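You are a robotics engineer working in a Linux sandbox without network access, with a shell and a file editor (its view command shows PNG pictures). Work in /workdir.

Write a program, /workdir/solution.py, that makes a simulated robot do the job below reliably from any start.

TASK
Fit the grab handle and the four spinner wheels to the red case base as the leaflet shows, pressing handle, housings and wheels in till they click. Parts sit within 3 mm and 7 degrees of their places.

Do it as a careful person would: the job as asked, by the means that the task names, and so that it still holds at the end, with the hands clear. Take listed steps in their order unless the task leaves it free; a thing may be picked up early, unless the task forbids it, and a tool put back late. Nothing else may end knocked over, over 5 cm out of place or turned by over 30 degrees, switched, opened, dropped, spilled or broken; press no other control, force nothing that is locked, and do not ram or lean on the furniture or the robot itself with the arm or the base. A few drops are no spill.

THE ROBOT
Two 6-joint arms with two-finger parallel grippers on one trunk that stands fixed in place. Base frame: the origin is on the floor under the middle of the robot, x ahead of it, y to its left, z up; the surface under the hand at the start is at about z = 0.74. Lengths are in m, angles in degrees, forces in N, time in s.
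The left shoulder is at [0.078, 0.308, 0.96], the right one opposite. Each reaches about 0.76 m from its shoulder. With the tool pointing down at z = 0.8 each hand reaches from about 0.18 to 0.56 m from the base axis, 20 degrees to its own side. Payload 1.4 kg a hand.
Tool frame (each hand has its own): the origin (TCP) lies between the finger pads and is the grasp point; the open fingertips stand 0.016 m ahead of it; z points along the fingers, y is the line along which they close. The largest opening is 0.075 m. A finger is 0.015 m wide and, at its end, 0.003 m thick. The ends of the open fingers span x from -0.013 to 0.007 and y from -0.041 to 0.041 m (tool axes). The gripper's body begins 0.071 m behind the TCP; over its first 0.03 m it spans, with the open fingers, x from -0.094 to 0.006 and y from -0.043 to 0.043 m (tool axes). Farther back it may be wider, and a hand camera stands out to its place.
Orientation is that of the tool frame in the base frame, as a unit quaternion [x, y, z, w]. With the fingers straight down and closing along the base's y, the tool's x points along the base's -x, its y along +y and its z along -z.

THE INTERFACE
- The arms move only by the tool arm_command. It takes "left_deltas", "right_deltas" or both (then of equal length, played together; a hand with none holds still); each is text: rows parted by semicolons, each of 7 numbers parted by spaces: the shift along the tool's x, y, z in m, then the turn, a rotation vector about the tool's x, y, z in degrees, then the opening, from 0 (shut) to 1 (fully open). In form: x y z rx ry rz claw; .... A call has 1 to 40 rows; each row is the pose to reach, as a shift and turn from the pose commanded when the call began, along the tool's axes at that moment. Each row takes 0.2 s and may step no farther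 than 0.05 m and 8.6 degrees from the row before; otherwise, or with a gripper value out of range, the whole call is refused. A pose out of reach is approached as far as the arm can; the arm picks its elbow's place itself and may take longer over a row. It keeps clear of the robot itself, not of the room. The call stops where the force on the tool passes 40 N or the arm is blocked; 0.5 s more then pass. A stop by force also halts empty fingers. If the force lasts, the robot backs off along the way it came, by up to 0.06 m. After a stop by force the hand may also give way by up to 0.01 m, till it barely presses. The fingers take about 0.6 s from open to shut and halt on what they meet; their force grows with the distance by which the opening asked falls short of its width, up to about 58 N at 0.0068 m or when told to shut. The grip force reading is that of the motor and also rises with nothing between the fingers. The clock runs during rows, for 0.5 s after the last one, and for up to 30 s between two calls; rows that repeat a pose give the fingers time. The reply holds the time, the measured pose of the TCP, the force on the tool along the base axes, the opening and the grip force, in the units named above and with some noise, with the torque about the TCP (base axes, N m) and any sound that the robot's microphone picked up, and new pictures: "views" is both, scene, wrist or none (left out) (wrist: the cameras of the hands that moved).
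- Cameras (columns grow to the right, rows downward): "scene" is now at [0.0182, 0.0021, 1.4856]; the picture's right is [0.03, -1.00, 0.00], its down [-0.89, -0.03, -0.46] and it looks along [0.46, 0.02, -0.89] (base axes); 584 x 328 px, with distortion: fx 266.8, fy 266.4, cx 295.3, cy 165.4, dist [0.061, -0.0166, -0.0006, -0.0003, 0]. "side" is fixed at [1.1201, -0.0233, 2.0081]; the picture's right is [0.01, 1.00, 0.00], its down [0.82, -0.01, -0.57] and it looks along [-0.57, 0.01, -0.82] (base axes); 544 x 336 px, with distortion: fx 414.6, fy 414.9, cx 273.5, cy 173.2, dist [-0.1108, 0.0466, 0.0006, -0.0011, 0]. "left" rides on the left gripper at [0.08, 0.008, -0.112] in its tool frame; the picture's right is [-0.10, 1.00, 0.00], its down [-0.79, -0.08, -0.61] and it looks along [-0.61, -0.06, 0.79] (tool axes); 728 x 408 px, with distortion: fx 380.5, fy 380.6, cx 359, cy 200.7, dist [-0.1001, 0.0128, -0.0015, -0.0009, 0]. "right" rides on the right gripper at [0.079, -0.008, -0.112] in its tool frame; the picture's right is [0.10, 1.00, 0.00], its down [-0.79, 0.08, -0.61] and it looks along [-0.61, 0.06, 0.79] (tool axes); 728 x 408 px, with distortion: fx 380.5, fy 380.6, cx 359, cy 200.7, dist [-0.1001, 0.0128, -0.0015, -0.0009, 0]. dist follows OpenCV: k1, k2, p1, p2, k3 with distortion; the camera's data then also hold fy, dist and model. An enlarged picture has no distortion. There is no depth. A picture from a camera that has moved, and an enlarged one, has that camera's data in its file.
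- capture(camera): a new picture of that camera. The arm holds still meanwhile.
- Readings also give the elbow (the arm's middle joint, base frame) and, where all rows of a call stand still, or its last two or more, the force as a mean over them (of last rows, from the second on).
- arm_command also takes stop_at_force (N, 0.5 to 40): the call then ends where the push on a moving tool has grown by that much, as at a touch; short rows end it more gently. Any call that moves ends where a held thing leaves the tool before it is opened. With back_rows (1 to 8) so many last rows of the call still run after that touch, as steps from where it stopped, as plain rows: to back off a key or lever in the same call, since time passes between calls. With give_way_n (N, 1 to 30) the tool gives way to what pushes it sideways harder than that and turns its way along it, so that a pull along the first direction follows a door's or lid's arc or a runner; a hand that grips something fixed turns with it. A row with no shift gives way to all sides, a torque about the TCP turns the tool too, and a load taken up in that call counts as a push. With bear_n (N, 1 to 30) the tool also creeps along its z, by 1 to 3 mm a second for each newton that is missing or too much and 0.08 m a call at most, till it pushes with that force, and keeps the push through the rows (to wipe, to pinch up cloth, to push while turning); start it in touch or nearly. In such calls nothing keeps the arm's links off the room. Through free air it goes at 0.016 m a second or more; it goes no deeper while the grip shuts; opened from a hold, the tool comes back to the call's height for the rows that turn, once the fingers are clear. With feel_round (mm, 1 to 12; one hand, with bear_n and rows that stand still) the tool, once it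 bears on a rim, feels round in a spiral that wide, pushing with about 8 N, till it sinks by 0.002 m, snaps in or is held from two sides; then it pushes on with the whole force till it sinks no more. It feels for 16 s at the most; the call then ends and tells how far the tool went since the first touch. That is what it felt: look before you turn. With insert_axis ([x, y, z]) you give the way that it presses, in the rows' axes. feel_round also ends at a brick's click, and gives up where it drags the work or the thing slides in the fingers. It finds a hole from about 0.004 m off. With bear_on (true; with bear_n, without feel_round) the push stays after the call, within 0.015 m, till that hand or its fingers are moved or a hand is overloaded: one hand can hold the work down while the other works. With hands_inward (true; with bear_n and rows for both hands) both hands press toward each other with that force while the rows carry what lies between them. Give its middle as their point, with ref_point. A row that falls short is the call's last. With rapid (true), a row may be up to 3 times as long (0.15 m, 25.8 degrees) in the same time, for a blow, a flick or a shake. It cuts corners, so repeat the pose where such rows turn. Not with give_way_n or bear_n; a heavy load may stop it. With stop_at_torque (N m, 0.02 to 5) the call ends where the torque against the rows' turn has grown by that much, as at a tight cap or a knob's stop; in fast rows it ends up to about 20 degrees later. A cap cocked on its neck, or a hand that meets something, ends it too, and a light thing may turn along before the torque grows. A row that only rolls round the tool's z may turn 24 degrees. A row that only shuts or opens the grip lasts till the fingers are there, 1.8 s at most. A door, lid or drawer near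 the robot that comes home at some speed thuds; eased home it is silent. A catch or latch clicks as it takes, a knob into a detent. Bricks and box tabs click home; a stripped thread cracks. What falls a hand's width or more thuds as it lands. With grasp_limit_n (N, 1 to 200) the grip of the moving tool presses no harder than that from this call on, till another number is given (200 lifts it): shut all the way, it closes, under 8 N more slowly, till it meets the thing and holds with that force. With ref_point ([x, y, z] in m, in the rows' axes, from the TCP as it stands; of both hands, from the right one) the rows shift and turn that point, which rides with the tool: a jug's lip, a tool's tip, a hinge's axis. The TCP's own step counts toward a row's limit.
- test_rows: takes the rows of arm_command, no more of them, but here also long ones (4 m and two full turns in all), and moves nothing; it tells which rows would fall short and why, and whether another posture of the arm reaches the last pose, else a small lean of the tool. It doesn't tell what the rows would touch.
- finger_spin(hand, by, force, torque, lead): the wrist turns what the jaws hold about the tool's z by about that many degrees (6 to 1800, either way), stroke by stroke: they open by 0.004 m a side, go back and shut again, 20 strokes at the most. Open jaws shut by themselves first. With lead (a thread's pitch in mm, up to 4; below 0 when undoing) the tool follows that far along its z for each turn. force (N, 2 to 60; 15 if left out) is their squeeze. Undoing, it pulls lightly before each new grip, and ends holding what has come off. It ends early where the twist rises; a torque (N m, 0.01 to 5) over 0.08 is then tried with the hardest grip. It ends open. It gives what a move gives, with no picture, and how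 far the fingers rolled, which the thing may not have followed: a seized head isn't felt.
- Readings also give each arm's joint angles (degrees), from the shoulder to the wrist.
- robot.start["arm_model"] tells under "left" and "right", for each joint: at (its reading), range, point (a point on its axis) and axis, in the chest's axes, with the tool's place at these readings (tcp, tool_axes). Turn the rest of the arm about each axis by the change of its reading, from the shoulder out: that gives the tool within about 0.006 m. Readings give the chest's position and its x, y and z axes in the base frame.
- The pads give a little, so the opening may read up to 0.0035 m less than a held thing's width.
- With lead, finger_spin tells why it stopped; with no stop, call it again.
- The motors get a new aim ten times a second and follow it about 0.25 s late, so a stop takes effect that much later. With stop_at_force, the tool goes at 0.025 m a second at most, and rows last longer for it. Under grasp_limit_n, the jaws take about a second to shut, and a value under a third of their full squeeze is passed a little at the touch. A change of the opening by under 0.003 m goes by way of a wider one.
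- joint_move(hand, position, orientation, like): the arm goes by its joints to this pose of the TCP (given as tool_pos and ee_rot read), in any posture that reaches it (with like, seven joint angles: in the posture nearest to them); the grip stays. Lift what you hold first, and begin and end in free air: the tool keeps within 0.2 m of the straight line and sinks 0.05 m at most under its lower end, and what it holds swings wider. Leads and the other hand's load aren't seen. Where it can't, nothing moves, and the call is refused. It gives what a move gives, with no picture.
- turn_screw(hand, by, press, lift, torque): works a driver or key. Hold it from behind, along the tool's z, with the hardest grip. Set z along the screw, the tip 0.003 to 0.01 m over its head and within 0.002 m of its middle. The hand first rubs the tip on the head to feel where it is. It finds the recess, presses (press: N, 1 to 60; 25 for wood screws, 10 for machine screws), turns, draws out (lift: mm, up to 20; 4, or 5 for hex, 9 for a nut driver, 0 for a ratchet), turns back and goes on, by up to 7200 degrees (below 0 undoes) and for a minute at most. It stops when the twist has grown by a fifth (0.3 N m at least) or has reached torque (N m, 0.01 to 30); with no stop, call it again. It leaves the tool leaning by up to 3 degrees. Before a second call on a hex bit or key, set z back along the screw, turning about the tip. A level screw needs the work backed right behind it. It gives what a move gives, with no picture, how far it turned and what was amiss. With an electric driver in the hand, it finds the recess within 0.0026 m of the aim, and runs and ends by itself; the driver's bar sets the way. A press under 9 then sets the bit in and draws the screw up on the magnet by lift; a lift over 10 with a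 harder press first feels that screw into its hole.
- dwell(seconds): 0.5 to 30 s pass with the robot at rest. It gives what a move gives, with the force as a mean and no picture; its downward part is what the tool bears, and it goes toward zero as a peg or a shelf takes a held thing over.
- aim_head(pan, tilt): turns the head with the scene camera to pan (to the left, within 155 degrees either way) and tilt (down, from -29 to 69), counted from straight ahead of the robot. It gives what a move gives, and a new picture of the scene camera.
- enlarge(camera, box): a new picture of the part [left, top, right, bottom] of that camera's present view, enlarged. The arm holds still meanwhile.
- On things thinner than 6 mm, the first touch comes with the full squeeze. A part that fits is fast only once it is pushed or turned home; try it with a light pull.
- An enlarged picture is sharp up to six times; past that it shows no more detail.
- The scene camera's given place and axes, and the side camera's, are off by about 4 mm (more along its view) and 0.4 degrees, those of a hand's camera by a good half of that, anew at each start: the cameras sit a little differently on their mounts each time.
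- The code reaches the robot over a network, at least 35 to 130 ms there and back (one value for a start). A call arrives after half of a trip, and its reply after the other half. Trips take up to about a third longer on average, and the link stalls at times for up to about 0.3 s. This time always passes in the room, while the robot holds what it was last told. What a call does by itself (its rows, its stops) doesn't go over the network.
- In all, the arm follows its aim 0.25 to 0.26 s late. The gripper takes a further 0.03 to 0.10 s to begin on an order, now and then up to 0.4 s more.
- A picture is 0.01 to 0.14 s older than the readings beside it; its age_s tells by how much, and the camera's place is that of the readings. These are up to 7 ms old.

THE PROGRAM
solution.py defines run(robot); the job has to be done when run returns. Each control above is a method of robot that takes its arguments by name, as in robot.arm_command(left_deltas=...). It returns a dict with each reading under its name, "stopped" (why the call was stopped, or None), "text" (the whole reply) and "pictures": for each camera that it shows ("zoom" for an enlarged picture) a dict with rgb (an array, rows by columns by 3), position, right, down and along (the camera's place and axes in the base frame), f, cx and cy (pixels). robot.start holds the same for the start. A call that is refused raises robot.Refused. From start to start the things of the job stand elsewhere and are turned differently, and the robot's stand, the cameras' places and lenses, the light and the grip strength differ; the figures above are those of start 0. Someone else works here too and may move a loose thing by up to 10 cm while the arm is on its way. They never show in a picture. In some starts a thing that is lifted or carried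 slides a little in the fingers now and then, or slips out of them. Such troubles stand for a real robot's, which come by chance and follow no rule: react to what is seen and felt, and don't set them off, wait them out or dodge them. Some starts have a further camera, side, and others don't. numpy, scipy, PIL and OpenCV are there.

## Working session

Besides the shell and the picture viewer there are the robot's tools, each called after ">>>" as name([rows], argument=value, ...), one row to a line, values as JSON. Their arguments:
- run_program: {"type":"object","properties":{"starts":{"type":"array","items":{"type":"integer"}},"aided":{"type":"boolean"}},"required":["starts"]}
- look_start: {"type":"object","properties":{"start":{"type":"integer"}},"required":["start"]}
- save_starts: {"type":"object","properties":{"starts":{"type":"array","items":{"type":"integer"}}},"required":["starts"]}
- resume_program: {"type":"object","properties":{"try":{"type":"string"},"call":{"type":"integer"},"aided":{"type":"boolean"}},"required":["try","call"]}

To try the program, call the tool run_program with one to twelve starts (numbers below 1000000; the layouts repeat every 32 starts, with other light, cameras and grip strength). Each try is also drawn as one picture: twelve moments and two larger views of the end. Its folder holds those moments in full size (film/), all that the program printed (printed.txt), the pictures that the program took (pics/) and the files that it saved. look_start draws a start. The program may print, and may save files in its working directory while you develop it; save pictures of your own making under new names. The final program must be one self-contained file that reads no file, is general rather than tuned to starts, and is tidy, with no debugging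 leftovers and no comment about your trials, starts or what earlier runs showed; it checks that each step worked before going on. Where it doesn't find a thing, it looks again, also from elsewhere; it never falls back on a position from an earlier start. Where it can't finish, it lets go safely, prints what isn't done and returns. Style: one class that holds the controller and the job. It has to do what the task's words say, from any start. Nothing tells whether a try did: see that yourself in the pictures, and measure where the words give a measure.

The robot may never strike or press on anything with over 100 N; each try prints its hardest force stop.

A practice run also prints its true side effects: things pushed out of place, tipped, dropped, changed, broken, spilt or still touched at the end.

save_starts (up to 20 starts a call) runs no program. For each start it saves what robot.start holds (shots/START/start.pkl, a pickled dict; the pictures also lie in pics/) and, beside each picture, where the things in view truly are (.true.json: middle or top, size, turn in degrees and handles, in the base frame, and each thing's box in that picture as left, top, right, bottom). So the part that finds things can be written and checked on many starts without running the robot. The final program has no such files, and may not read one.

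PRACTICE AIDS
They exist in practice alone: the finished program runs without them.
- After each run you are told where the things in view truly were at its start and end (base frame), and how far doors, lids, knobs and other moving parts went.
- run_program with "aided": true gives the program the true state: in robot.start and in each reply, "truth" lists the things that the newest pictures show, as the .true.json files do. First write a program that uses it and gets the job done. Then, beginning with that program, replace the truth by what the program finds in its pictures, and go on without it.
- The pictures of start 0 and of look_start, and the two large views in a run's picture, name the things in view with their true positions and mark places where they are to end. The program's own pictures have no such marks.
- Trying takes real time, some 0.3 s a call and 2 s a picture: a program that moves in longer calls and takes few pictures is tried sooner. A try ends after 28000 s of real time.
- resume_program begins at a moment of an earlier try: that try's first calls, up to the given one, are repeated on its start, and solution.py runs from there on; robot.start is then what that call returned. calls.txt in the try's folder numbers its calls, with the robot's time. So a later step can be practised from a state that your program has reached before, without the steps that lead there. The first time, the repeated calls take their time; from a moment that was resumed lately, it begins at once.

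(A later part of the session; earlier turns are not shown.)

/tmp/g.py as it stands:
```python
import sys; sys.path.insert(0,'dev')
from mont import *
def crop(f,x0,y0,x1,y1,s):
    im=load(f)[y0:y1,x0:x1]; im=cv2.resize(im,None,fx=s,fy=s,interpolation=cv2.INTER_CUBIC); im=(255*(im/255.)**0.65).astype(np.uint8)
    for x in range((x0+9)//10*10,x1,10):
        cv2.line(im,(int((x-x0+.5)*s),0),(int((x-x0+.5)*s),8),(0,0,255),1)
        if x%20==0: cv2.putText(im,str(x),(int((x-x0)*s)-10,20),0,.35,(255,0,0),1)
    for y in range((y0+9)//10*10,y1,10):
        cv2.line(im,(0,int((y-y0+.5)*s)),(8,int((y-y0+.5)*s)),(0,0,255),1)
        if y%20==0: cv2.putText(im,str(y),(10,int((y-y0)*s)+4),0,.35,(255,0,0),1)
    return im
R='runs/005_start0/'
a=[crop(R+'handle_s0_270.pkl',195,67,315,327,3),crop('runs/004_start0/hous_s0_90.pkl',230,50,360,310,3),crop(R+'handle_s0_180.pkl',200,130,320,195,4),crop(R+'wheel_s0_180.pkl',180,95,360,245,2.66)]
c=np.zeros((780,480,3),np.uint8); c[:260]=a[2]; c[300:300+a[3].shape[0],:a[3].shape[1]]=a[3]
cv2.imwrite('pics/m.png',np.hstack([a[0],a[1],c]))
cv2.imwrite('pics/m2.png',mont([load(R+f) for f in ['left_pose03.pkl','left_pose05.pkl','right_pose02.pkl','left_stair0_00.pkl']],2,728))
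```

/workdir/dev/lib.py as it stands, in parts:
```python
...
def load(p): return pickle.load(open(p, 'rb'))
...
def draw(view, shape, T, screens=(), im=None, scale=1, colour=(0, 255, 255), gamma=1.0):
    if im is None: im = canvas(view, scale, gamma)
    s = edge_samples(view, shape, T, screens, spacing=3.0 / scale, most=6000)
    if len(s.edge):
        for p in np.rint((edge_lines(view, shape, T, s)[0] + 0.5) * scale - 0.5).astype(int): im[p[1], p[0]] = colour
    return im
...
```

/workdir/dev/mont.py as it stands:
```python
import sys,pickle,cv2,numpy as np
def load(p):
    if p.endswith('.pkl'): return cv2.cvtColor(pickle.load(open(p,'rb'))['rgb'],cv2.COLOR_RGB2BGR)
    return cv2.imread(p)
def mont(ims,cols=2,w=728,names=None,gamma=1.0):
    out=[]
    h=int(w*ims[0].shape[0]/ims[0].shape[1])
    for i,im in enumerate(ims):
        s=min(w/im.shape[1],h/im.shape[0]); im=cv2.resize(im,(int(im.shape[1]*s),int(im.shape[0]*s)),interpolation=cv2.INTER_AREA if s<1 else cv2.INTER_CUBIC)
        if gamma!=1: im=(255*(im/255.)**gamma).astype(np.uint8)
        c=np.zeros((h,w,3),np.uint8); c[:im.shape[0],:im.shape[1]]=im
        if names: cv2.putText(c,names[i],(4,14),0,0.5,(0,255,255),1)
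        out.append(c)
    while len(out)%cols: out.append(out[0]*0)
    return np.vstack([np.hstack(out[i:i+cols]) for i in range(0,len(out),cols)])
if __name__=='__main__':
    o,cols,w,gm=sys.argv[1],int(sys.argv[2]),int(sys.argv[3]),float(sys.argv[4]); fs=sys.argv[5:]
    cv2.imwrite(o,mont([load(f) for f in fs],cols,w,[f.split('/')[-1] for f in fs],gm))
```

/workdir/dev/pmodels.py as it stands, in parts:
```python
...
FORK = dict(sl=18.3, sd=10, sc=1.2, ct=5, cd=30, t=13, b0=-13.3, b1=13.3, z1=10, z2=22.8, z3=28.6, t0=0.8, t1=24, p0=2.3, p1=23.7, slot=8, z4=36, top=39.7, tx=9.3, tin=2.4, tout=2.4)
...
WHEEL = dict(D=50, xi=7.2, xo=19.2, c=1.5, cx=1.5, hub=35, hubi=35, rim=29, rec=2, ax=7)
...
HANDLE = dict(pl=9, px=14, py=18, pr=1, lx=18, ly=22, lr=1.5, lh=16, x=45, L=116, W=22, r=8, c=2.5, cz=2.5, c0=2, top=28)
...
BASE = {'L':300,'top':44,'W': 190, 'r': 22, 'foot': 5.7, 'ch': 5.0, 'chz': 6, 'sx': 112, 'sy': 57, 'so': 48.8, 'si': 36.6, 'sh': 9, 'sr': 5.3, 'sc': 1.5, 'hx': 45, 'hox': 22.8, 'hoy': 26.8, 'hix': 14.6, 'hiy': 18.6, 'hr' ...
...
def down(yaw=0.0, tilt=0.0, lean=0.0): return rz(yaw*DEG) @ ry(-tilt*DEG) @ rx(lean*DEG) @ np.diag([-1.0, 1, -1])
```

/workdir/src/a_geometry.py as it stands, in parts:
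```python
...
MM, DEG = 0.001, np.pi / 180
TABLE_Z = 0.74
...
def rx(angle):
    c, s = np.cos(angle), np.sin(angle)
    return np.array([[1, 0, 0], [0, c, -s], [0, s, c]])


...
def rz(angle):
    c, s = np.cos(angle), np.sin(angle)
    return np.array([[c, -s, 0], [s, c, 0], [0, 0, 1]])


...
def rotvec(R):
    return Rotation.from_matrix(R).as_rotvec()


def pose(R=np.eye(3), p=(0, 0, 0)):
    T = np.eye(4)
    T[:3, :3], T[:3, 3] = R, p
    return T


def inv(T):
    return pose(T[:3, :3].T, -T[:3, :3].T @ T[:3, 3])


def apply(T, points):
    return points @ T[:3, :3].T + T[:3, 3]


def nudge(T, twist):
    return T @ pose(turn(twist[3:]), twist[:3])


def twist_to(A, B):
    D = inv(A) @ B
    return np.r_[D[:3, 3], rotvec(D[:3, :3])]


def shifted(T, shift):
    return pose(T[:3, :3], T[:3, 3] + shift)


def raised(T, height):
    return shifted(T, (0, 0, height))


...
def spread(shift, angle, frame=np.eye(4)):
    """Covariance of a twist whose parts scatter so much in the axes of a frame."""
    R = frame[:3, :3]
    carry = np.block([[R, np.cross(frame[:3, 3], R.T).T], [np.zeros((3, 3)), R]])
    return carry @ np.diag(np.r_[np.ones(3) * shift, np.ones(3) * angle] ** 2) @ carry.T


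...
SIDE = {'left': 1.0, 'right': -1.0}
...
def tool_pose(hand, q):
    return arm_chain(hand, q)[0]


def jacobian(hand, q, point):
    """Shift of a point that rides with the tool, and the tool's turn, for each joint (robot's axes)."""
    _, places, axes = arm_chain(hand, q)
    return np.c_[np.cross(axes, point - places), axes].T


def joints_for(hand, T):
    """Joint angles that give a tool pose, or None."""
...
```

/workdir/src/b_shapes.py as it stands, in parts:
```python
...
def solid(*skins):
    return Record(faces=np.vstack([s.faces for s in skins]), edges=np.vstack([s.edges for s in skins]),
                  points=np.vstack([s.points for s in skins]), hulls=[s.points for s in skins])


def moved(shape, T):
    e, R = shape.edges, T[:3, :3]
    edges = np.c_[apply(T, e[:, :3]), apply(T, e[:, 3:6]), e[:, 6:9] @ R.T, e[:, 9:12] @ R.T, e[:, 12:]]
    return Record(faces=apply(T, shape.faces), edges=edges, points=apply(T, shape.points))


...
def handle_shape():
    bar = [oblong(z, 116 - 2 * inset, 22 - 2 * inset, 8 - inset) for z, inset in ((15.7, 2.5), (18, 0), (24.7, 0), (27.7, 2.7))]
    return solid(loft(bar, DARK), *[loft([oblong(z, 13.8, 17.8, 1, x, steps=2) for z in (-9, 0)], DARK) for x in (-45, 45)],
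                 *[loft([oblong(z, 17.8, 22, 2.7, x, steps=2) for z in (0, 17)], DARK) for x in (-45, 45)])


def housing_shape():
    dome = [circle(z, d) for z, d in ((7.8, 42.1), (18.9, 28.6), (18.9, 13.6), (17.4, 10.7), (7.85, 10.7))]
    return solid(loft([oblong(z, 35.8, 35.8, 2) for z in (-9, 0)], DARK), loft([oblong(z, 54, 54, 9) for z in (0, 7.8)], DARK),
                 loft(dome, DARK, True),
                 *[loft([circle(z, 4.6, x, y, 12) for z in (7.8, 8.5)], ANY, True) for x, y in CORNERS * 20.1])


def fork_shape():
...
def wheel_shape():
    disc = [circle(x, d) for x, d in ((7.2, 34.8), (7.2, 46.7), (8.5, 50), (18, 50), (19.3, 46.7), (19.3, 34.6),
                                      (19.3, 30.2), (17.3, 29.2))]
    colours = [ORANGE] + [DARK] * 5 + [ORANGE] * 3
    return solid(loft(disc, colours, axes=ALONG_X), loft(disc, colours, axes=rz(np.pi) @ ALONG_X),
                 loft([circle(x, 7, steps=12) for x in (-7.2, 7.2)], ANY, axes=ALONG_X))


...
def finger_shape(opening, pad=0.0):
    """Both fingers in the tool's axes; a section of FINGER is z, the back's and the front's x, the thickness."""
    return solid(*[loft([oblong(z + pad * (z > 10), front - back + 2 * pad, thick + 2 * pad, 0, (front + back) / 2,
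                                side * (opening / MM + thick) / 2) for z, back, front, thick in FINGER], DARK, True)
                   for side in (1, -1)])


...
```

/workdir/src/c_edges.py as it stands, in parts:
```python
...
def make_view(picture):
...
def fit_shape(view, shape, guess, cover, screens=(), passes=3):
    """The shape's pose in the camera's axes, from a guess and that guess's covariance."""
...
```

```bash
cd /workdir; cat > src/g_control.py <<'E'
# ---------------------------------------------------------------- the controller and the job

FULL_OPENING = 0.075
WRIST_BOX = [100, 0, 620, 292]
WRIST_CAMERA = {hand: pose(rz((90 + 5.62 * side) * DEG) @ rx(-37.74 * DEG), (0.08, 0.008 * side, -0.112))
                for hand, side in SIDE.items()}
PARKED = {hand: np.radians([45 * side, -35, 135, 40, 0, 0]) for hand, side in SIDE.items()}
FRICTION_LAG = np.radians([0.3, 0.7, 0.45, 0.45, 0.45, 0.45])
STICK_SLIP = np.radians([0.15, 0.2, 0.25, 0.13, 0.12, 0.1])

# The filter's state has rows of six: the base's twist, then for each arm its joints' offsets, gains and play,
# the twists of its root and its camera, and a drift of the tool that fades as the arm moves on.
ARM_ROWS = {'left': slice(1, 7), 'right': slice(7, 13)}
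ARM_SCATTER = np.array([[2 * DEG] * 6, [0.012] * 6, np.radians([0.2, 0.03, 0.03, 0.03, 0.1, 0.1]),
                        [7 * MM] * 3 + [0.6 * DEG] * 3, [2 * MM, 2 * MM, 3.5 * MM] + [0.25 * DEG] * 3,
                        [0.8 * MM] * 3 + [0.2 * DEG] * 3])
MID_JOINTS = np.radians([0, 25, 90, 55, 0, 0])
MID_TABLE = pose(p=(0.4, 0, 0.8))


class Assembler:
    def __init__(self, robot):
        self.robot = robot
        self.reading = robot.start
        self.heard = ''
        self.aim = {hand: self.joints(hand) for hand in SIDE}
        self.opening = {hand: FULL_OPENING for hand in SIDE}
        self.lag = {hand: np.array([-FRICTION_LAG, FRICTION_LAG]) for hand in SIDE}
        self.state = np.zeros((13, 6))
        self.cover = np.diag(np.vstack([np.zeros(6), ARM_SCATTER, ARM_SCATTER]).ravel() ** 2)
        self.last_look = dict(self.aim)
        self.base_origin = None

    # ------------------------------------------------------------ readings and the arms' true places

    def call(self, control, **arguments):
        reply = getattr(self.robot, control)(**arguments)
        if 'left_tool_pos' in reply:
            self.reading = reply
        return reply

    def joints(self, hand):
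        """The joint readings, sharpened by the finer reading of the tool's place."""
        a, side = self.reading[hand + '_joint angles'], SIDE[hand]
        q = np.radians([-side * a[0], a[1], a[3], a[4], side * (a[5] - 90), -side * a[6]])
        place = tool_pose(hand, q)[:3, 3]
        J = jacobian(hand, q, place)[:3]
        return q + J.T @ np.linalg.solve(J @ J.T + 0.002 * np.eye(3), self.reading[hand + '_tool_pos'] - place)

    def heading(self, hand):
        """Which way each joint went last, from -1 to 1."""
        return np.tanh((self.aim[hand] - self.joints(hand)) / (0.15 * DEG))

    def tool(self, hand, state=None):
        offset, gain, play, root, _, drift = (self.state if state is None else state)[ARM_ROWS[hand]]
        q = self.joints(hand)
        T = tool_pose(hand, q + offset + gain * (q - MID_JOINTS) - play * self.heading(hand))
        return nudge(nudge(MID_TABLE, root) @ inv(MID_TABLE) @ T, drift)

    def mount(self, hand, state=None):
        return nudge(WRIST_CAMERA[hand], (self.state if state is None else state)[ARM_ROWS[hand]][4])

    def camera(self, hand, state=None):
        return self.tool(hand, state) @ self.mount(hand, state)

    def base(self, state=None):
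        return nudge(self.base_origin, (self.state if state is None else state)[0])

    def solve(self, hand, T):
        """The joint readings at which the tool truly stands at T, play aside, or None."""
        offset, gain, _, root, _, drift = self.state[ARM_ROWS[hand]]
        q = joints_for(hand, MID_TABLE @ inv(nudge(MID_TABLE, root)) @ T @ inv(nudge(np.eye(4), drift)))
        return None if q is None else (q - offset + gain * MID_JOINTS) / (1 + gain)

    # ------------------------------------------------------------ moving

    def send(self, hand, aims, **options):
        """Commands a row of joint aims. Gives why it stopped short, or None."""
        aims = list(aims)
        while aims:
            start, rows = tool_pose(hand, self.aim[hand]), []
            for q in aims[:40]:
                twist = twist_to(start, tool_pose(hand, q))
                if np.linalg.norm(twist[3:]) > 150 * DEG:
                    break
                rows.append(np.r_[twist[:3], twist[3:] / DEG, self.opening[hand] / FULL_OPENING])
            text = ';'.join(' '.join('%.6f' % value for value in row) for row in rows)
            reply = self.call('arm_command', views='none', **{hand + '_deltas': text}, **options)
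            self.aim[hand], aims = aims[len(rows) - 1], aims[len(rows):]
            if reply['stopped']:
                return reply['stopped']
        return None

    def fix_aim(self, hand):
        """Makes the commanded pose known again, by commanding the present one. Only in free air."""
        q = self.aim[hand] = self.joints(hand)
        T = tool_pose(hand, q)
        try:
            self.call('joint_move', hand=hand, position=T[:3, 3].tolist(), like=self.reading[hand + '_joint angles'],
                      orientation=Rotation.from_matrix(T[:3, :3]).as_quat().tolist())
        except self.robot.Refused:
            pass

    def lead(self, hand, way):
        """By how much a joint's aim has to lead its reading, play included, to end a move that way."""
        return np.where(way > 0, self.lag[hand][1], self.lag[hand][0]) + way * self.state[ARM_ROWS[hand]][2]

    def follow(self, hand, goals, **options):
        """Leads the joints through goals, making up for their friction; a joint with no way to go rests."""
        play = self.state[ARM_ROWS[hand]][2]
        first = at = self.joints(hand) - play * self.heading(hand)
        aim, aims, way = self.aim[hand], [], np.zeros(6)
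        for goal in goals:
            goes = np.abs(goal - at) > 0.04 * DEG
            way = np.where(goes, np.sign(goal - at), way)
            aim, at = np.where(goes, goal + self.lead(hand, way), aim), np.where(goes, goal, at)
            aims.append(aim)
        stop = self.send(hand, paced(hand, self.aim[hand], aims), **options)
        lag = self.aim[hand] - self.joints(hand)
        learnt = ((at - first) * way > 1.5 * DEG) & (np.abs(lag) < 3 * FRICTION_LAG) & (not stop)
        for side, sign in enumerate((-1, 1)):
            self.lag[hand][side] += 0.25 * (learnt & (way == sign)) * (lag - self.lag[hand][side])
        return stop

    def swing(self, hand, q, pace=0.04):
        return self.follow(hand, joint_line(hand, self.joints(hand), q, pace))

    def glide(self, hand, T, pace=0.015):
        goals = [self.solve(hand, step) for step in straight_line(self.tool(hand), T, pace)]
        return 'out of reach' if any(q is None for q in goals) else self.follow(hand, goals)

    def set_opening(self, hand, opening):
        self.opening[hand] = min(opening, FULL_OPENING)
        self.send(hand, [self.aim[hand]])

    def trim(self, hand, T, point, slack, tries=4):
        """Small steps of as few joints as will do, till a point of the tool is as near its goal as slack allows.

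        slack is the covariance of the errors that may stay, in the robot's axes. Gives the error in those terms.
        """
        weight = np.linalg.cholesky(np.linalg.inv(slack)).T
        for attempt in range(tries + 1):
            now, q = self.tool(hand), self.joints(hand)
            error = weight @ np.r_[apply(T, point) - apply(now, point), rotvec(T[:3, :3] @ now[:3, :3].T)]
            if np.linalg.norm(error) < 1 or attempt == tries:
                break
            J = weight @ jacobian(hand, q, apply(tool_pose(hand, q), point))
            steps = [use * (np.linalg.pinv(J * use) @ error) for use in product((0, 1), repeat=6)]
            step = min(steps, key=lambda s: np.sum((error - J @ s) ** 2) + np.sum((J * STICK_SLIP * (s != 0)) ** 2))
            if not step.any():
                break
            self.follow(hand, [q - self.state[ARM_ROWS[hand]][2] * self.heading(hand) + step])
        return np.linalg.norm(error)

    # ------------------------------------------------------------ seeing with a hand's camera

    def wrist_view(self, hand):
        view = make_view(self.call('enlarge', camera=hand, box=WRIST_BOX)['pictures']['zoom'])
        fingers = finger_shape(self.reading[hand + '_width'], pad=1.0)
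        view.hand, view.screens = hand, [apply(inv(self.mount(hand)), fingers.faces)]
        q = self.joints(hand)
        kept = np.exp(-np.linalg.norm(q - self.last_look[hand]) / (25 * DEG)) * 0.97
        self.last_look[hand] = q
        drift = np.arange(6) + 6 * (ARM_ROWS[hand].stop - 1)
        self.state.ravel()[drift] *= kept
        self.cover[drift] *= kept
        self.cover[:, drift] *= kept
        self.cover[drift, drift] += (1 - kept ** 2) * ARM_SCATTER[5] ** 2
        return view

    def forecast(self, predict):
        """A pose that depends on the filter's state, its derivative and its covariance."""
        T = predict(self.state)
        J = np.array([twist_to(T, predict(self.state + step.reshape(-1, 6))) for step in 1e-5 * np.eye(self.state.size)]).T
        return T, 1e5 * J, 1e10 * J @ self.cover @ J.T + spread(0.1 * MM, 0.03 * DEG)

    def learn(self, predict, found):
        """Updates the filter by a fit that had its forecast for a guess."""
        before = self.state
        for _ in range(3):
            T, J, cover = self.forecast(predict)
            gain = self.cover @ J.T @ np.linalg.inv(cover)
            self.state = before + (gain @ (twist_to(T, found.pose) + J @ (self.state - before).ravel())).reshape(-1, 6)
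        self.cover = self.cover - gain @ (cover - np.linalg.inv(np.linalg.inv(cover) + found.information)) @ gain.T

    def loosen_base(self, shift, angle):
        self.cover[:6, :6] += np.diag([shift, shift, 0, 0, 0, angle]) ** 2

    def see_fingers(self, view):
        def predict(state):
            return inv(self.mount(view.hand, state))
        guess, _, cover = self.forecast(predict)
        found = fit_shape(view, finger_shape(self.reading[view.hand + '_width']), guess, cover)
        if found.support > 0.5:
            self.learn(predict, found)
        return found

    def see_base(self, view, shape, screens=()):
        def predict(state):
            return inv(self.camera(view.hand, state)) @ self.base(state)
        guess, _, cover = self.forecast(predict)
        found = fit_shape(view, shape, guess, cover, [*view.screens, *screens], passes=4)
        if found.support > 0.45:
            self.learn(predict, found)
        return found
E
cat >> src/a_geometry.py <<'E'


def straight_line(A, B, pace):
    twist = twist_to(A, B)
    count = int(max(np.linalg.norm(twist[:3]) / pace, np.linalg.norm(twist[3:]) / (6 * DEG))) + 1
    return [nudge(A, twist * k / count) for k in range(1, count + 1)]


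def joint_line(hand, start, end, pace):
    """Joint angles from start to end, in steps that shift the tool by pace at most and turn it by 7 degrees."""
    for count in range(1, 400):
        line = np.linspace(start, end, count + 1)
        poses = [tool_pose(hand, q) for q in line]
        steps = (twist_to(A, B) for A, B in zip(poses, poses[1:]))
        if all(np.linalg.norm(s[:3]) < pace and np.linalg.norm(s[3:]) < 7 * DEG for s in steps):
            break
    return list(line[1:])


def paced(hand, start, aims):
    return [q for a, b in zip([start, *aims], aims) for q in joint_line(hand, a, b, 0.048)]
E
cat > dev/x1.py <<'E'
from lib import *
from pmodels import down
K6=np.r_[[1000]*3,[57.3]*3]
HOUSING=housing_shape(); FORK=fork_shape(); WHEEL=wheel_shape(); HANDLE=handle_shape()
def look_pose(h, target, R, dist, up=12):
    a = np.radians(up); ray = R @ WRIST_CAMERA[h][:3, :3] @ [0, -np.sin(a), np.cos(a)]
    return pose(R, np.array(target) - dist * ray - R @ WRIST_CAMERA[h][:3, 3])
class X(Assembler):
    n=0
    def snap(s,tag,view,*items):
        im=None
        for k,(shape,T,sc) in enumerate(items): im=draw(view,shape,T,sc,im=im,colour=[(0,255,255),(255,255,0),(255,0,255)][k%3],gamma=.7)
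        s.n+=1; cv2.imwrite('d%03d_%s.jpg'%(s.n,tag),im)
    def begin(s,hands):
        for h in SIDE: s.fix_aim(h); s.swing(h,PARKED[h])
        r=s.call('aim_head',pan=0,tilt=56); s.truth=r['truth']
        b=[o for o in s.truth if o['name']=='red case base'][0]
        s.base_origin=pose(rz(b['yaw']*DEG),(*b['centre'][:2],TABLE_Z)); s.work=BASE
        for h in hands:
            sg=SIDE[h]; c=s.base()[:3,3]
            for i,(yaw,tilt,d) in enumerate([(-40*sg,0,.36),(0,20,.3),(-75*sg,10,.3)]):
                q=s.solve(h,look_pose(h,c+(0,.05*sg,.05),down(yaw,tilt),d,up=14))
                if q is None: print('noik',i); continue
                s.swing(h,q); v=s.wrist_view(h)
                if i==0: print('fingers',s.see_fingers(v).support.round(2),s.state[ARM_ROWS[h]][4]*K6)
                s.obs(v)
            if len(hands)>1: s.swing(h,PARKED[h])
    def obs(s,v,screens=(),extra=()):
        g=inv(s.camera(v.hand))@s.base(); t0=s.tool(v.hand); b0=s.base(); f=s.see_base(v,s.work,screens)
        print(' base sup %.2f n %d'%(f.support,f.count),'tool corr',twist_to(inv(b0)@t0,inv(s.base())@s.tool(v.hand))*K6)
        s.snap('base',v,(s.work,f.pose,[*v.screens,*screens]),*extra); return f
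    def see_part(s,h,shape,T,cov):
        v=s.wrist_view(h); f=fit_shape(v,shape,inv(s.camera(h))@T,cov,v.screens,passes=4)
        N=s.camera(h)@f.pose; print(' part sup %.2f'%f.support,twist_to(T,N)*K6); s.snap('part',v,(shape,f.pose,v.screens)); return N
    def see_held(s,v,shape,G,cov):
        f=fit_shape(v,shape,inv(s.mount(v.hand))@G,cov,v.screens,passes=4); N=s.mount(v.hand)@f.pose
        print(' held sup %.2f'%f.support,twist_to(G,N)*K6); return N,f
    def pick(s,h,shape,T,grasp,opening):
        s.opening[h]=opening
        s.swing(h,s.solve(h,raised(T@grasp@pose(p=(0,0,-.04)),.08))); s.glide(h,T@grasp@pose(p=(0,0,-.05)))
        T=s.see_part(h,shape,T,spread([.004,.004,.003],[2*DEG,2*DEG,3*DEG]))
        s.glide(h,T@grasp@pose(p=(0,0,-.012))); T=s.see_part(h,shape,T,spread(.0015,1*DEG))
        s.glide(h,T@grasp,.006); print(' trim',s.trim(h,T@grasp,np.zeros(3),spread(.0015,1.5*DEG)).round(1))
        G=inv(s.tool(h))@T; s.set_opening(h,0); print(' width',s.reading[h+'_width'])
        s.glide(h,raised(s.tool(h),.04)); v=s.wrist_view(h); G,f=s.see_held(v,shape,G,spread(.002,2*DEG)); s.snap('held',v,(shape,f.pose,v.screens))
        return G
    def hover(s,h,shape,G,seat,mouth,tip,off=(0,0,0)):
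        point=None
        for k,up in enumerate((.05,.015,.004,.004)):
            goal=lambda: s.base()@shifted(raised(seat(),mouth),off)@inv(G)
            if k==0: s.glide(h,pose(s.tool(h)[:3,:3],(*s.tool(h)[:2,3],.9))); s.swing(h,s.solve(h,raised(goal(),up+.03)))
            q=s.solve(h,goal()); point=apply(G,np.array(tip)); d=jacobian(h,q,apply(tool_pose(h,q),point))[:,1]; d=d/-d[2]
            q2=q.copy(); q2[1]-=up/abs(jacobian(h,q,apply(tool_pose(h,q),point))[2,1])
            H=goal()@inv(tool_pose(h,q))@tool_pose(h,q2) if k>=2 else raised(goal(),up)
            if k<3: s.glide(h,H,.01)
            if k>=2: print(' trim',s.trim(h,H,point,spread([.0005,.0005,.0007],.8*DEG)+np.outer(d,d)*.002**2).round(1))
            v=s.wrist_view(h); G,f=s.see_held(v,shape,G,spread(.001,1*DEG))
            s.obs(v,[apply(f.pose,shape.faces)],[(shape,f.pose,v.screens)])
            print('up',up,'part in seat',twist_to(s.base()@seat(),s.tool(h)@G)*K6)
        return G
    def log(s,h,G,seat,tag=''):
        r=s.reading; snd=[l for l in r['text'].split('\n') if 'sound' in l.lower() or 'click' in l.lower()]
        print(tag,twist_to(s.base()@seat(),s.tool(h)@G)*K6,'lag',(s.aim[h]-s.joints(h))/DEG,r[h+'_contact_force'],snd or '',r['stopped'] or '')
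        s.rec.append((h,s.aim[h].copy(),s.joints(h),r[h+'_contact_force'],r[h+'_ft_torque']))
    rec=[]
E
cat > solution.py <<'E'
import sys
sys.path.insert(0, '/workdir/dev')
from x1 import *
def run(robot):
    s=X(robot); h='left'; s.begin([h])
    hs=[o for o in s.truth if 'housing' in o['name']]
    o=min(hs,key=lambda o:np.hypot(o['centre'][0]-.33,o['centre'][1]-.25)); print(o['centre'],o['yaw'])
    yaw=(o['yaw']+45)%90-45; T=pose(rz(yaw*DEG),(*o['centre'][:2],.749))
    G=s.pick(h,HOUSING,T,pose(down(0),(0,0,.012)),.075)
    c=max(CORNERS*(.112,.057),key=lambda c:apply(s.base(),np.r_[c,0])@[-1,1,0])
    seat=lambda:pose(rz(90*DEG),(*c,.053))
    G=s.hover(h,HOUSING,G,seat,.009,(0,0,-.009))
    s.log(h,G,seat,'hover')
    q0=s.joints(h); q=q0.copy(); q[1]+=0.9*DEG; s.follow(h,[q-s.state[ARM_ROWS[h]][2]*s.heading(h)]); s.log(h,G,seat,'J2')
    A=tool_pose(h,s.aim[h])
    for k in range(1,16):
        stop=s.send(h,[joints_for(h,raised(A,-.002*k))]*2); s.log(h,G,seat,'%2d'%k)
        if 'click' in s.reading['text']: print(s.reading['text'][:900], [k for k in s.reading])
        if stop or s.reading[h+'_contact_force'][2]>30: break
    pickle.dump(s.rec,open('rec.pk','wb'))
    v=s.wrist_view(h); G,f=s.see_held(v,HOUSING,G,spread(.001,1*DEG)); s.loosen_base(.002,.5*DEG); s.obs(v,[apply(f.pose,HOUSING.faces)],[(HOUSING,f.pose,v.screens)]); s.log(h,G,seat,'end')
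    s.send(h,[s.joints(h)]); s.set_opening(h,.075); s.glide(h,raised(s.tool(h),.08))
E
python3 -c "
import sys; sys.path.insert(0,'dev'); import x1"
```

```text
(no output)
```

>>> run_program(starts=[0], aided=true)

```text
start 0: the program ran to its end; ended at 55 s after 49 calls; force stops 0; side effects: none; picture: runs/007_start0/film.png
truly, at the start (base frame, m): red case base middle [0.413, -0.001, 0.767], turned -90.0 degrees; wheel fork middle [0.38, 0.225, 0.754], turned -165.0 degrees; wheel fork middle [0.471, 0.289, 0.76], turned -106.0 degrees; wheel fork middle [0.588, 0.02, 0.753], turned 26.0 degrees; wheel fork middle [0.55, 0.096, 0.754], turned 37.0 degrees; swivel housing middle [0.516, 0.408, 0.754], turned 0.0 degrees; twin wheel middle [0.243, -0.069, 0.765], turned -99.0 degrees; swivel housing middle [0.265, 0.329, 0.754], turned -168.0 degrees; twin wheel middle [0.327, -0.32, 0.765], turned 123.0 degrees; swivel housing middle [0.261, 0.003, 0.754], turned -72.0 degrees; twin wheel middle [0.462, -0.424, 0.765], turned -108.0 degrees; swivel housing middle [0.267, 0.177, 0.754], turned -164.0 degrees; twin wheel middle [0.597, -0.403, 0.765], turned -158.0 degrees; grab handle middle [0.286, -0.278, 0.758], turned 88.0 degrees; wheel stand middle [0.473, -0.277, 0.745], turned -84.0 degrees; fork stand middle [0.498, 0.272, 0.752], turned -107.0 degrees
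truly, at the end (base frame, m): red case base middle [0.412, -0.001, 0.767], turned -90.0 degrees; wheel fork middle [0.38, 0.225, 0.754], turned -165.0 degrees; wheel fork middle [0.471, 0.289, 0.76], turned -106.0 degrees; wheel fork middle [0.588, 0.02, 0.753], turned 26.0 degrees; wheel fork middle [0.55, 0.096, 0.754], turned 37.0 degrees; swivel housing middle [0.516, 0.408, 0.754], turned 0.0 degrees; twin wheel middle [0.243, -0.069, 0.765], turned -99.0 degrees; swivel housing middle [0.265, 0.329, 0.754], turned -168.0 degrees; twin wheel middle [0.327, -0.32, 0.765], turned 123.0 degrees; swivel housing middle [0.261, 0.003, 0.754], turned -72.0 degrees; twin wheel middle [0.462, -0.424, 0.765], turned -108.0 degrees; swivel housing middle [0.356, 0.111, 0.798], turned -180.0 degrees; twin wheel middle [0.597, -0.403, 0.765], turned -158.0 degrees; grab handle middle [0.286, -0.278, 0.758], turned 88.0 degrees; fork stand middle [0.498, 0.272, 0.752], turned -107.0 degrees; leaflet middle [0.721, 0.055, 0.873], turned -93.0 degrees
.03  0.39  0.06 -0.1   0.06]
 base sup 0.63 n 698 tool corr [-0.34 -0.56 -0.45  0.06  0.09  0.03]
up 0.015 part in seat [ 0.44 -0.13 23.42  0.09  0.16  0.16]
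 trim 0.8
 held sup 0.66 [ 0.01  0.17 -0.09 -0.03 -0.04 -0.03]
 base sup 0.60 n 647 tool corr [ 0.04  0.2  -0.15  0.03  0.01  0.  ]
up 0.004 part in seat [ 1.17 -0.51 11.94 -0.06 -0.42  0.31]
 trim 0.9
 held sup 0.66 [ 0.05 -0.05  0.07 -0.02  0.01 -0.  ]
 base sup 0.60 n 641 tool corr [ 0.12  0.08  0.34 -0.02  0.04  0.01]
up 0.004 part in seat [ 1.08 -0.47 11.66 -0.05 -0.38  0.3 ]
hover [ 1.08 -0.47 11.66 -0.05 -0.38  0.3 ] lag [-0.22  0.21  0.7  -0.53  0.24 -0.35] [-2.1, 1.9, 0.2]  
J2 [-1.16  0.81  6.29  0.33  0.11  0.25] lag [-0.18  0.75  0.29 -0.07  0.16 -0.34] [-2.1, 1.0, -0.1]  
 1 [-0.69  0.43  3.32  0.35  0.15  0.24] lag [-0.17  0.48  0.46 -0.03  0.16 -0.34] [0.4, -0.3, 0.3]  
 2 [-0.95  0.26  2.34  0.41  0.21  0.17] lag [-0.13  0.55  0.61 -0.32  0.14 -0.35] [-0.5, 0.0, 1.1]  
 3 [-0.62  0.32  1.36  0.43  0.21  0.2 ] lag [-0.14  0.62  0.76 -0.55  0.13 -0.35] [-1.0, 1.1, 2.7]  
 4 [-0.65  0.06  1.25  0.4   0.18  0.17] lag [-0.12  0.85  0.87 -0.86  0.14 -0.35] [0.7, -0.1, 4.2]  
 5 [-0.54  0.08  0.94  0.37  0.13  0.18] lag [-0.13  1.09  0.94 -1.1   0.14 -0.35] [0.7, 0.2, 4.0]  
 6 [-0.54  0.08  0.85  0.37  0.13  0.18] lag [-0.13  1.31  1.07 -1.46  0.13 -0.35] [1.0, 0.4, 4.8]  
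 7 [-0.62 -0.77 -0.06  0.21  0.1   0.12] lag [-0.09  1.47  1.1  -1.54  0.25 -0.34] [1.5, 1.3, 5.0]  
 8 [-0.57 -0.71 -0.26  0.16  0.1   0.16] lag [-0.11  1.7   1.19 -1.84  0.29 -0.34] [0.4, 0.0, 7.9]  
 9 [-0.53 -0.65 -0.26  0.09  0.15  0.21] lag [-0.14  1.94  1.31 -2.21  0.37 -0.34] [0.7, 0.7, 6.9]  
10 [-0.41 -0.51 -0.45  0.09  0.13  0.24] lag [-0.16  2.18  1.4  -2.51  0.37 -0.34] [0.6, 0.6, 9.5]  
11 [-0.28 -0.16 -0.65  0.13  0.16  0.29] lag [-0.2   2.39  1.53 -2.89  0.35 -0.34] [0.0, 0.7, 10.9]  
12 [-0.28 -0.16 -0.76  0.11  0.13  0.28] lag [-0.2   2.65  1.6  -3.2   0.35 -0.35] [0.3, 0.6, 12.4]  
13 [-0.28 -0.16 -1.04  0.13  0.15  0.28] lag [-0.2   2.85  1.71 -3.53  0.35 -0.34] [0.4, 0.7, 15.1]  
14 [-0.28 -0.16 -1.04  0.13  0.15  0.28] lag [-0.2   3.11  1.82 -3.9   0.35 -0.34] [-0.2, 0.6, 13.7]  
15 [-0.51 -0.38 -1.33  0.13  0.18  0.35] lag [-0.18  3.32  1.91 -4.24  0.36 -0.24] [0.4, 1.1, 15.1]  
 held sup 0.65 [ 0.03 -0.02 -0.06 -0.03  0.15 -0.05]
 base sup 0.57 n 586 tool corr [-0.62  0.52 -1.03  0.17 -0.04  0.06]
end [ 0.12  0.07 -0.38 -0.07  0.29  0.24] lag [-0.18  3.32  1.91 -4.24  0.36 -0.24] [0.4, 1.1, 15.1]
```

```bash
cd /workdir; head -32 runs/007_start0/printed.txt; python3 - <<'E'
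import sys; sys.path.insert(0,'dev')
from lib import *
rec=load('runs/007_start0/rec.pk'); L=[];Tq=[]
for h,aim,q,F,M in rec:
    J=jacobian(h,q,tool_pose(h,q)[:3,3]); tq=-J.T@np.r_[F,M]; L.append(aim-q); Tq.append(tq); print((aim-q)/DEG,tq,M)
L=np.array(L)[4:];Tq=np.array(Tq)[4:]
print([np.polyfit(L[:,j],Tq[:,j],1).round(2) for j in (1,2,3)], rec[-1][2]/DEG)
E
python3 dev/mont.py /tmp/v/a.png 3 620 1 $(ls runs/007_start0/d*.jpg | sed -n '1p;4,12p' | head -9)
```

```text
noik 0
 base sup 0.61 n 970 tool corr [ 0.02  8.13  6.92 -1.14  2.    0.78]
 base sup 0.63 n 928 tool corr [-1.77 -2.26 -2.35  0.03  0.09 -0.06]
[0.267, 0.177, 0.754] -164.0
 part sup 0.68 [-3.37  2.46 -0.85  0.55  0.73  0.43]
 part sup 0.63 [-0.84 -0.35  0.58 -0.07  0.14  0.06]
 trim 0.4
 width 0.053
 held sup 0.64 [ 0.33 -0.2   0.66 -0.31 -0.24 -0.31]
 held sup 0.63 [-0.05 -0.    0.08 -0.03  0.06 -0.06]
 base sup 0.62 n 775 tool corr [-1.46  1.29 -0.07  0.01 -0.14 -0.31]
up 0.05 part in seat [ 1.23  0.39 59.29 -0.07  0.05  0.21]
 held sup 0.65 [ 0.32  0.03  0.39  0.06 -0.1   0.06]
 base sup 0.63 n 698 tool corr [-0.34 -0.56 -0.45  0.06  0.09  0.03]
up 0.015 part in seat [ 0.44 -0.13 23.42  0.09  0.16  0.16]
 trim 0.8
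 held sup 0.66 [ 0.01  0.17 -0.09 -0.03 -0.04 -0.03]
 base sup 0.60 n 647 tool corr [ 0.04  0.2  -0.15  0.03  0.01  0.  ]
up 0.004 part in seat [ 1.17 -0.51 11.94 -0.06 -0.42  0.31]
 trim 0.9
 held sup 0.66 [ 0.05 -0.05  0.07 -0.02  0.01 -0.  ]
 base sup 0.60 n 641 tool corr [ 0.12  0.08  0.34 -0.02  0.04  0.01]
up 0.004 part in seat [ 1.08 -0.47 11.66 -0.05 -0.38  0.3 ]
hover [ 1.08 -0.47 11.66 -0.05 -0.38  0.3 ] lag [-0.22  0.21  0.7  -0.53  0.24 -0.35] [-2.1, 1.9, 0.2]  
J2 [-1.16  0.81  6.29  0.33  0.11  0.25] lag [-0.18  0.75  0.29 -0.07  0.16 -0.34] [-2.1, 1.0, -0.1]  
 1 [-0.69  0.43  3.32  0.35  0.15  0.24] lag [-0.17  0.48  0.46 -0.03  0.16 -0.34] [0.4, -0.3, 0.3]  
 2 [-0.95  0.26  2.34  0.41  0.21  0.17] lag [-0.13  0.55  0.61 -0.32  0.14 -0.35] [-0.5, 0.0, 1.1]  
 3 [-0.62  0.32  1.36  0.43  0.21  0.2 ] lag [-0.14  0.62  0.76 -0.55  0.13 -0.35] [-1.0, 1.1, 2.7]  
 4 [-0.65  0.06  1.25  0.4   0.18  0.17] lag [-0.12  0.85  0.87 -0.86  0.14 -0.35] [0.7, -0.1, 4.2]  
 5 [-0.54  0.08  0.94  0.37  0.13  0.18] lag [-0.13  1.09  0.94 -1.1   0.14 -0.35] [0.7, 0.2, 4.0]  
 6 [-0.54  0.08  0.85  0.37  0.13  0.18] lag [-0.13  1.31  1.07 -1.46  0.13 -0.35] [1.0, 0.4, 4.8]  
 7 [-0.62 -0.77 -0.06  0.21  0.1   0.12] lag [-0.09  1.47  1.1  -1.54  0.25 -0.34] [1.5, 1.3, 5.0]  
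[-0.22  0.21  0.7  -0.53  0.24 -0.35] [-0.08 -0.32 -0.97 -0.67 -0.06 -0.15] [-0.02, 0.01, -0.07]
[-0.18  0.75  0.29 -0.07  0.16 -0.34] [ 0.18 -0.34 -0.84 -0.53  0.03 -0.1 ] [-0.01, -0.03, -0.06]
[-0.17  0.48  0.46 -0.03  0.16 -0.34] [ 0.03  0.16  0.22  0.09  0.06 -0.01] [-0.03, 0.04, -0.02]
[-0.13  0.55  0.61 -0.32  0.14 -0.35] [ 0.1   0.29  0.03 -0.15  0.08  0.  ] [-0.01, 0.02, 0.0]
[-0.14  0.62  0.76 -0.55  0.13 -0.35] [-0.07  0.66 -0.05 -0.45  0.04 -0.11] [-0.04, 0.05, -0.06]
[-0.12  0.85  0.87 -0.86  0.14 -0.35] [-0.09  1.46  0.98 -0.01  0.05 -0.02] [0.01, 0.04, -0.02]
[-0.13  1.09  0.94 -1.1   0.14 -0.35] [-0.17  1.39  0.91 -0.02 -0.01 -0.04] [0.01, 0.02, -0.03]
[-0.13  1.31  1.07 -1.46  0.13 -0.35] [-0.27  1.69  1.12 -0.   -0.03 -0.06] [0.0, 0.02, -0.04]
[-0.09  1.47  1.1  -1.54  0.25 -0.34] [-0.72  1.71  1.1  -0.06  0.11 -0.01] [-0.25, 0.22, 0.04]
[-0.11  1.7   1.19 -1.84  0.29 -0.34] [-0.1   2.67  1.57 -0.18  0.34  0.03] [-0.17, 0.13, 0.02]
[-0.14  1.94  1.31 -2.21  0.37 -0.34] [-0.34  2.41  1.44 -0.09  0.2  -0.02] [-0.22, 0.06, 0.0]
[-0.16  2.18  1.4  -2.51  0.37 -0.34] [-0.3   3.19  1.83 -0.25  0.19 -0.02] [-0.1, 0.08, 0.0]
[-0.2   2.39  1.53 -2.89  0.35 -0.34] [-0.2   3.57  1.87 -0.43  0.18 -0.04] [-0.04, 0.05, -0.01]
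[-0.2   2.65  1.6  -3.2   0.35 -0.35] [-0.22  4.13  2.28 -0.39  0.16 -0.04] [-0.01, 0.02, -0.02]
[-0.2   2.85  1.71 -3.53  0.35 -0.34] [-0.29  5.    2.75 -0.5   0.18 -0.03] [0.02, 0.04, 0.0]
[-0.2   3.11  1.82 -3.9   0.35 -0.34] [-0.12  4.47  2.33 -0.56  0.21 -0.04] [0.02, 0.03, -0.02]
[-0.18  3.32  1.91 -4.24  0.36 -0.24] [-0.4   4.96  2.66 -0.56  0.12 -0.04] [0.03, 0.05, 0.0]
[array([93.69, -0.34]), array([117.14,  -1.11]), array([7.75, 0.04])] [-30.42  34.36 100.8   42.97   0.6  -30.7 ]
```

View /tmp/v/a.png

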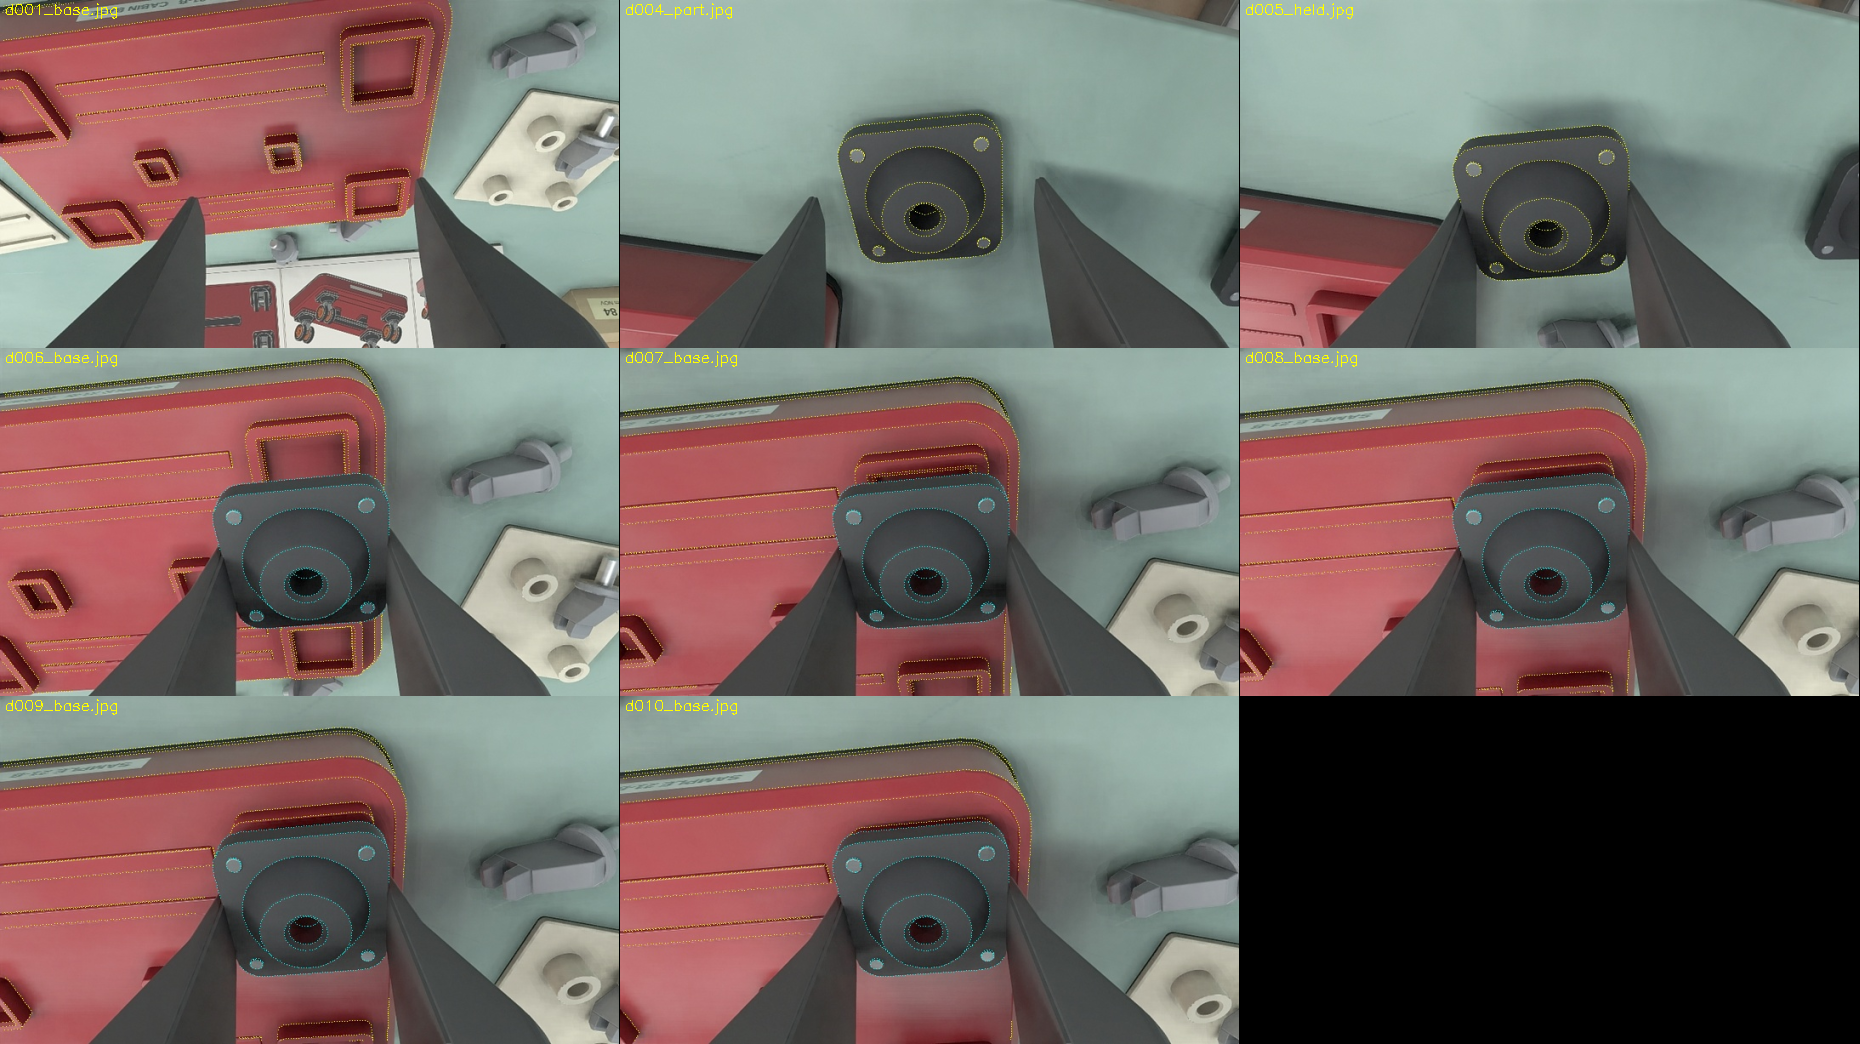

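```bash
cd /workdir
cat >> dev/x1.py <<'E'
STIFF=np.array([80,80,80,10,10,10.])
def insert(s,h,shape,G,seat,mouth,tip,forces,off=(0,0,0)):
    G=s.hover(h,shape,G,seat,mouth,tip,off); s.log(h,G,seat,'hover'); point=apply(G,np.array(tip,float))
    q=s.joints(h); q[1]+=.007/abs(jacobian(h,q,apply(tool_pose(h,q),point))[2,1]); s.follow(h,[q-s.state[ARM_ROWS[h]][2]*s.heading(h)]); s.log(h,G,seat,'J2')
    s.glide(h,raised(s.base()@seat(),-.001)@inv(G),.003); s.log(h,G,seat,'down')
    for F in forces:
        q=s.joints(h); d=jacobian(h,q,apply(tool_pose(h,q),point)).T@[0,0,-F,0,0,0]/STIFF
        aim=q+d+np.tanh(d/FRICTION_LAG)*FRICTION_LAG
        stop=s.send(h,joint_line(h,s.aim[h],aim,.01)+[aim]); s.log(h,G,seat,'F%2d'%F)
        if 'click' in s.reading['text']: print(s.reading['text'][:300],'...',[l for l in s.reading['text'].split('\n') if 'click' in l], {k:v for k,v in s.reading.items() if 'click' in str(v) and k!='text'}); break
        if stop: break
    v=s.wrist_view(h); G,f=s.see_held(v,shape,G,spread(.001,1*DEG)); s.loosen_base(.002,.5*DEG); s.obs(v,[apply(f.pose,shape.faces)],[(shape,f.pose,v.screens)]); s.log(h,G,seat,'end')
    s.send(h,joint_line(h,s.aim[h],s.joints(h),.015)); s.log(h,G,seat,'eased')
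    s.set_opening(h,s.reading[h+'_width']+.018); s.glide(h,raised(s.tool(h)@pose(p=(0,0,-.03)),.05))
    v=s.wrist_view(h); f=fit_shape(v,shape,inv(s.camera(h))@s.base()@seat(),spread(.002,2*DEG),v.screens); s.obs(v,[apply(f.pose,shape.faces)],[(shape,f.pose,v.screens)])
    print('SEATED',twist_to(s.base()@seat(),s.camera(h)@f.pose)*K6,f.support.round(2))
    s.work=solid(moved(s.work,np.eye(4)),moved(shape,seat()))
    pickle.dump(s.rec,open('rec.pk','wb'))
E
cat > solution.py <<'E'
import sys
sys.path.insert(0, '/workdir/dev')
from x1 import *
def run(robot):
    s=X(robot); s.begin(['right','left'])
    h='right'; T=pose(rz(88*DEG),(.286,-.278,.749))
    G=s.pick(h,HANDLE,T,pose(down(0),(0,0,.026)),.05)
    insert(s,h,HANDLE,G,lambda:pose(rz(np.pi),(0,0,.053)),.009,(0,0,-.009),range(6,40,3))
    s.swing(h,PARKED[h])
    h='left'; T=pose(rz(16*DEG),(.267,.177,.749))
    G=s.pick(h,HOUSING,T,pose(down(0),(0,0,.012)),.075); c=(-.112,-.057)
    insert(s,h,HOUSING,G,lambda:pose(rz(90*DEG),(*c,.053)),.009,(0,0,-.009),range(6,40,3))
    Rm=rz(np.radians(-165))@rx(np.radians(-68)); T=pose(Rm,np.array([.38,.225,.754])-Rm@[0,.0045,.011])
    s.glide(h,raised(s.tool(h),.04))
    G=s.pick(h,FORK,T,pose(down(90,34),(0,.004,.023)),.04)
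    insert(s,h,FORK,G,lambda:pose(p=(*c,.072)),.0185,(0,0,-.0185),range(3,20,3))
    s.glide(h,raised(s.tool(h),.04)); s.swing(h,PARKED[h])
    h='right'; T=pose(rz(-108*DEG),(.462,-.424,.765))
    G=s.pick(h,WHEEL,T,pose(down(90,15),(0,0,.003)),.06)
    insert(s,h,WHEEL,G,lambda:pose(rx(10*DEG),(c[0],c[1]+.0129,.104)),.009,(0,0,0),range(6,40,3))
E
```

```text
(no output)
```

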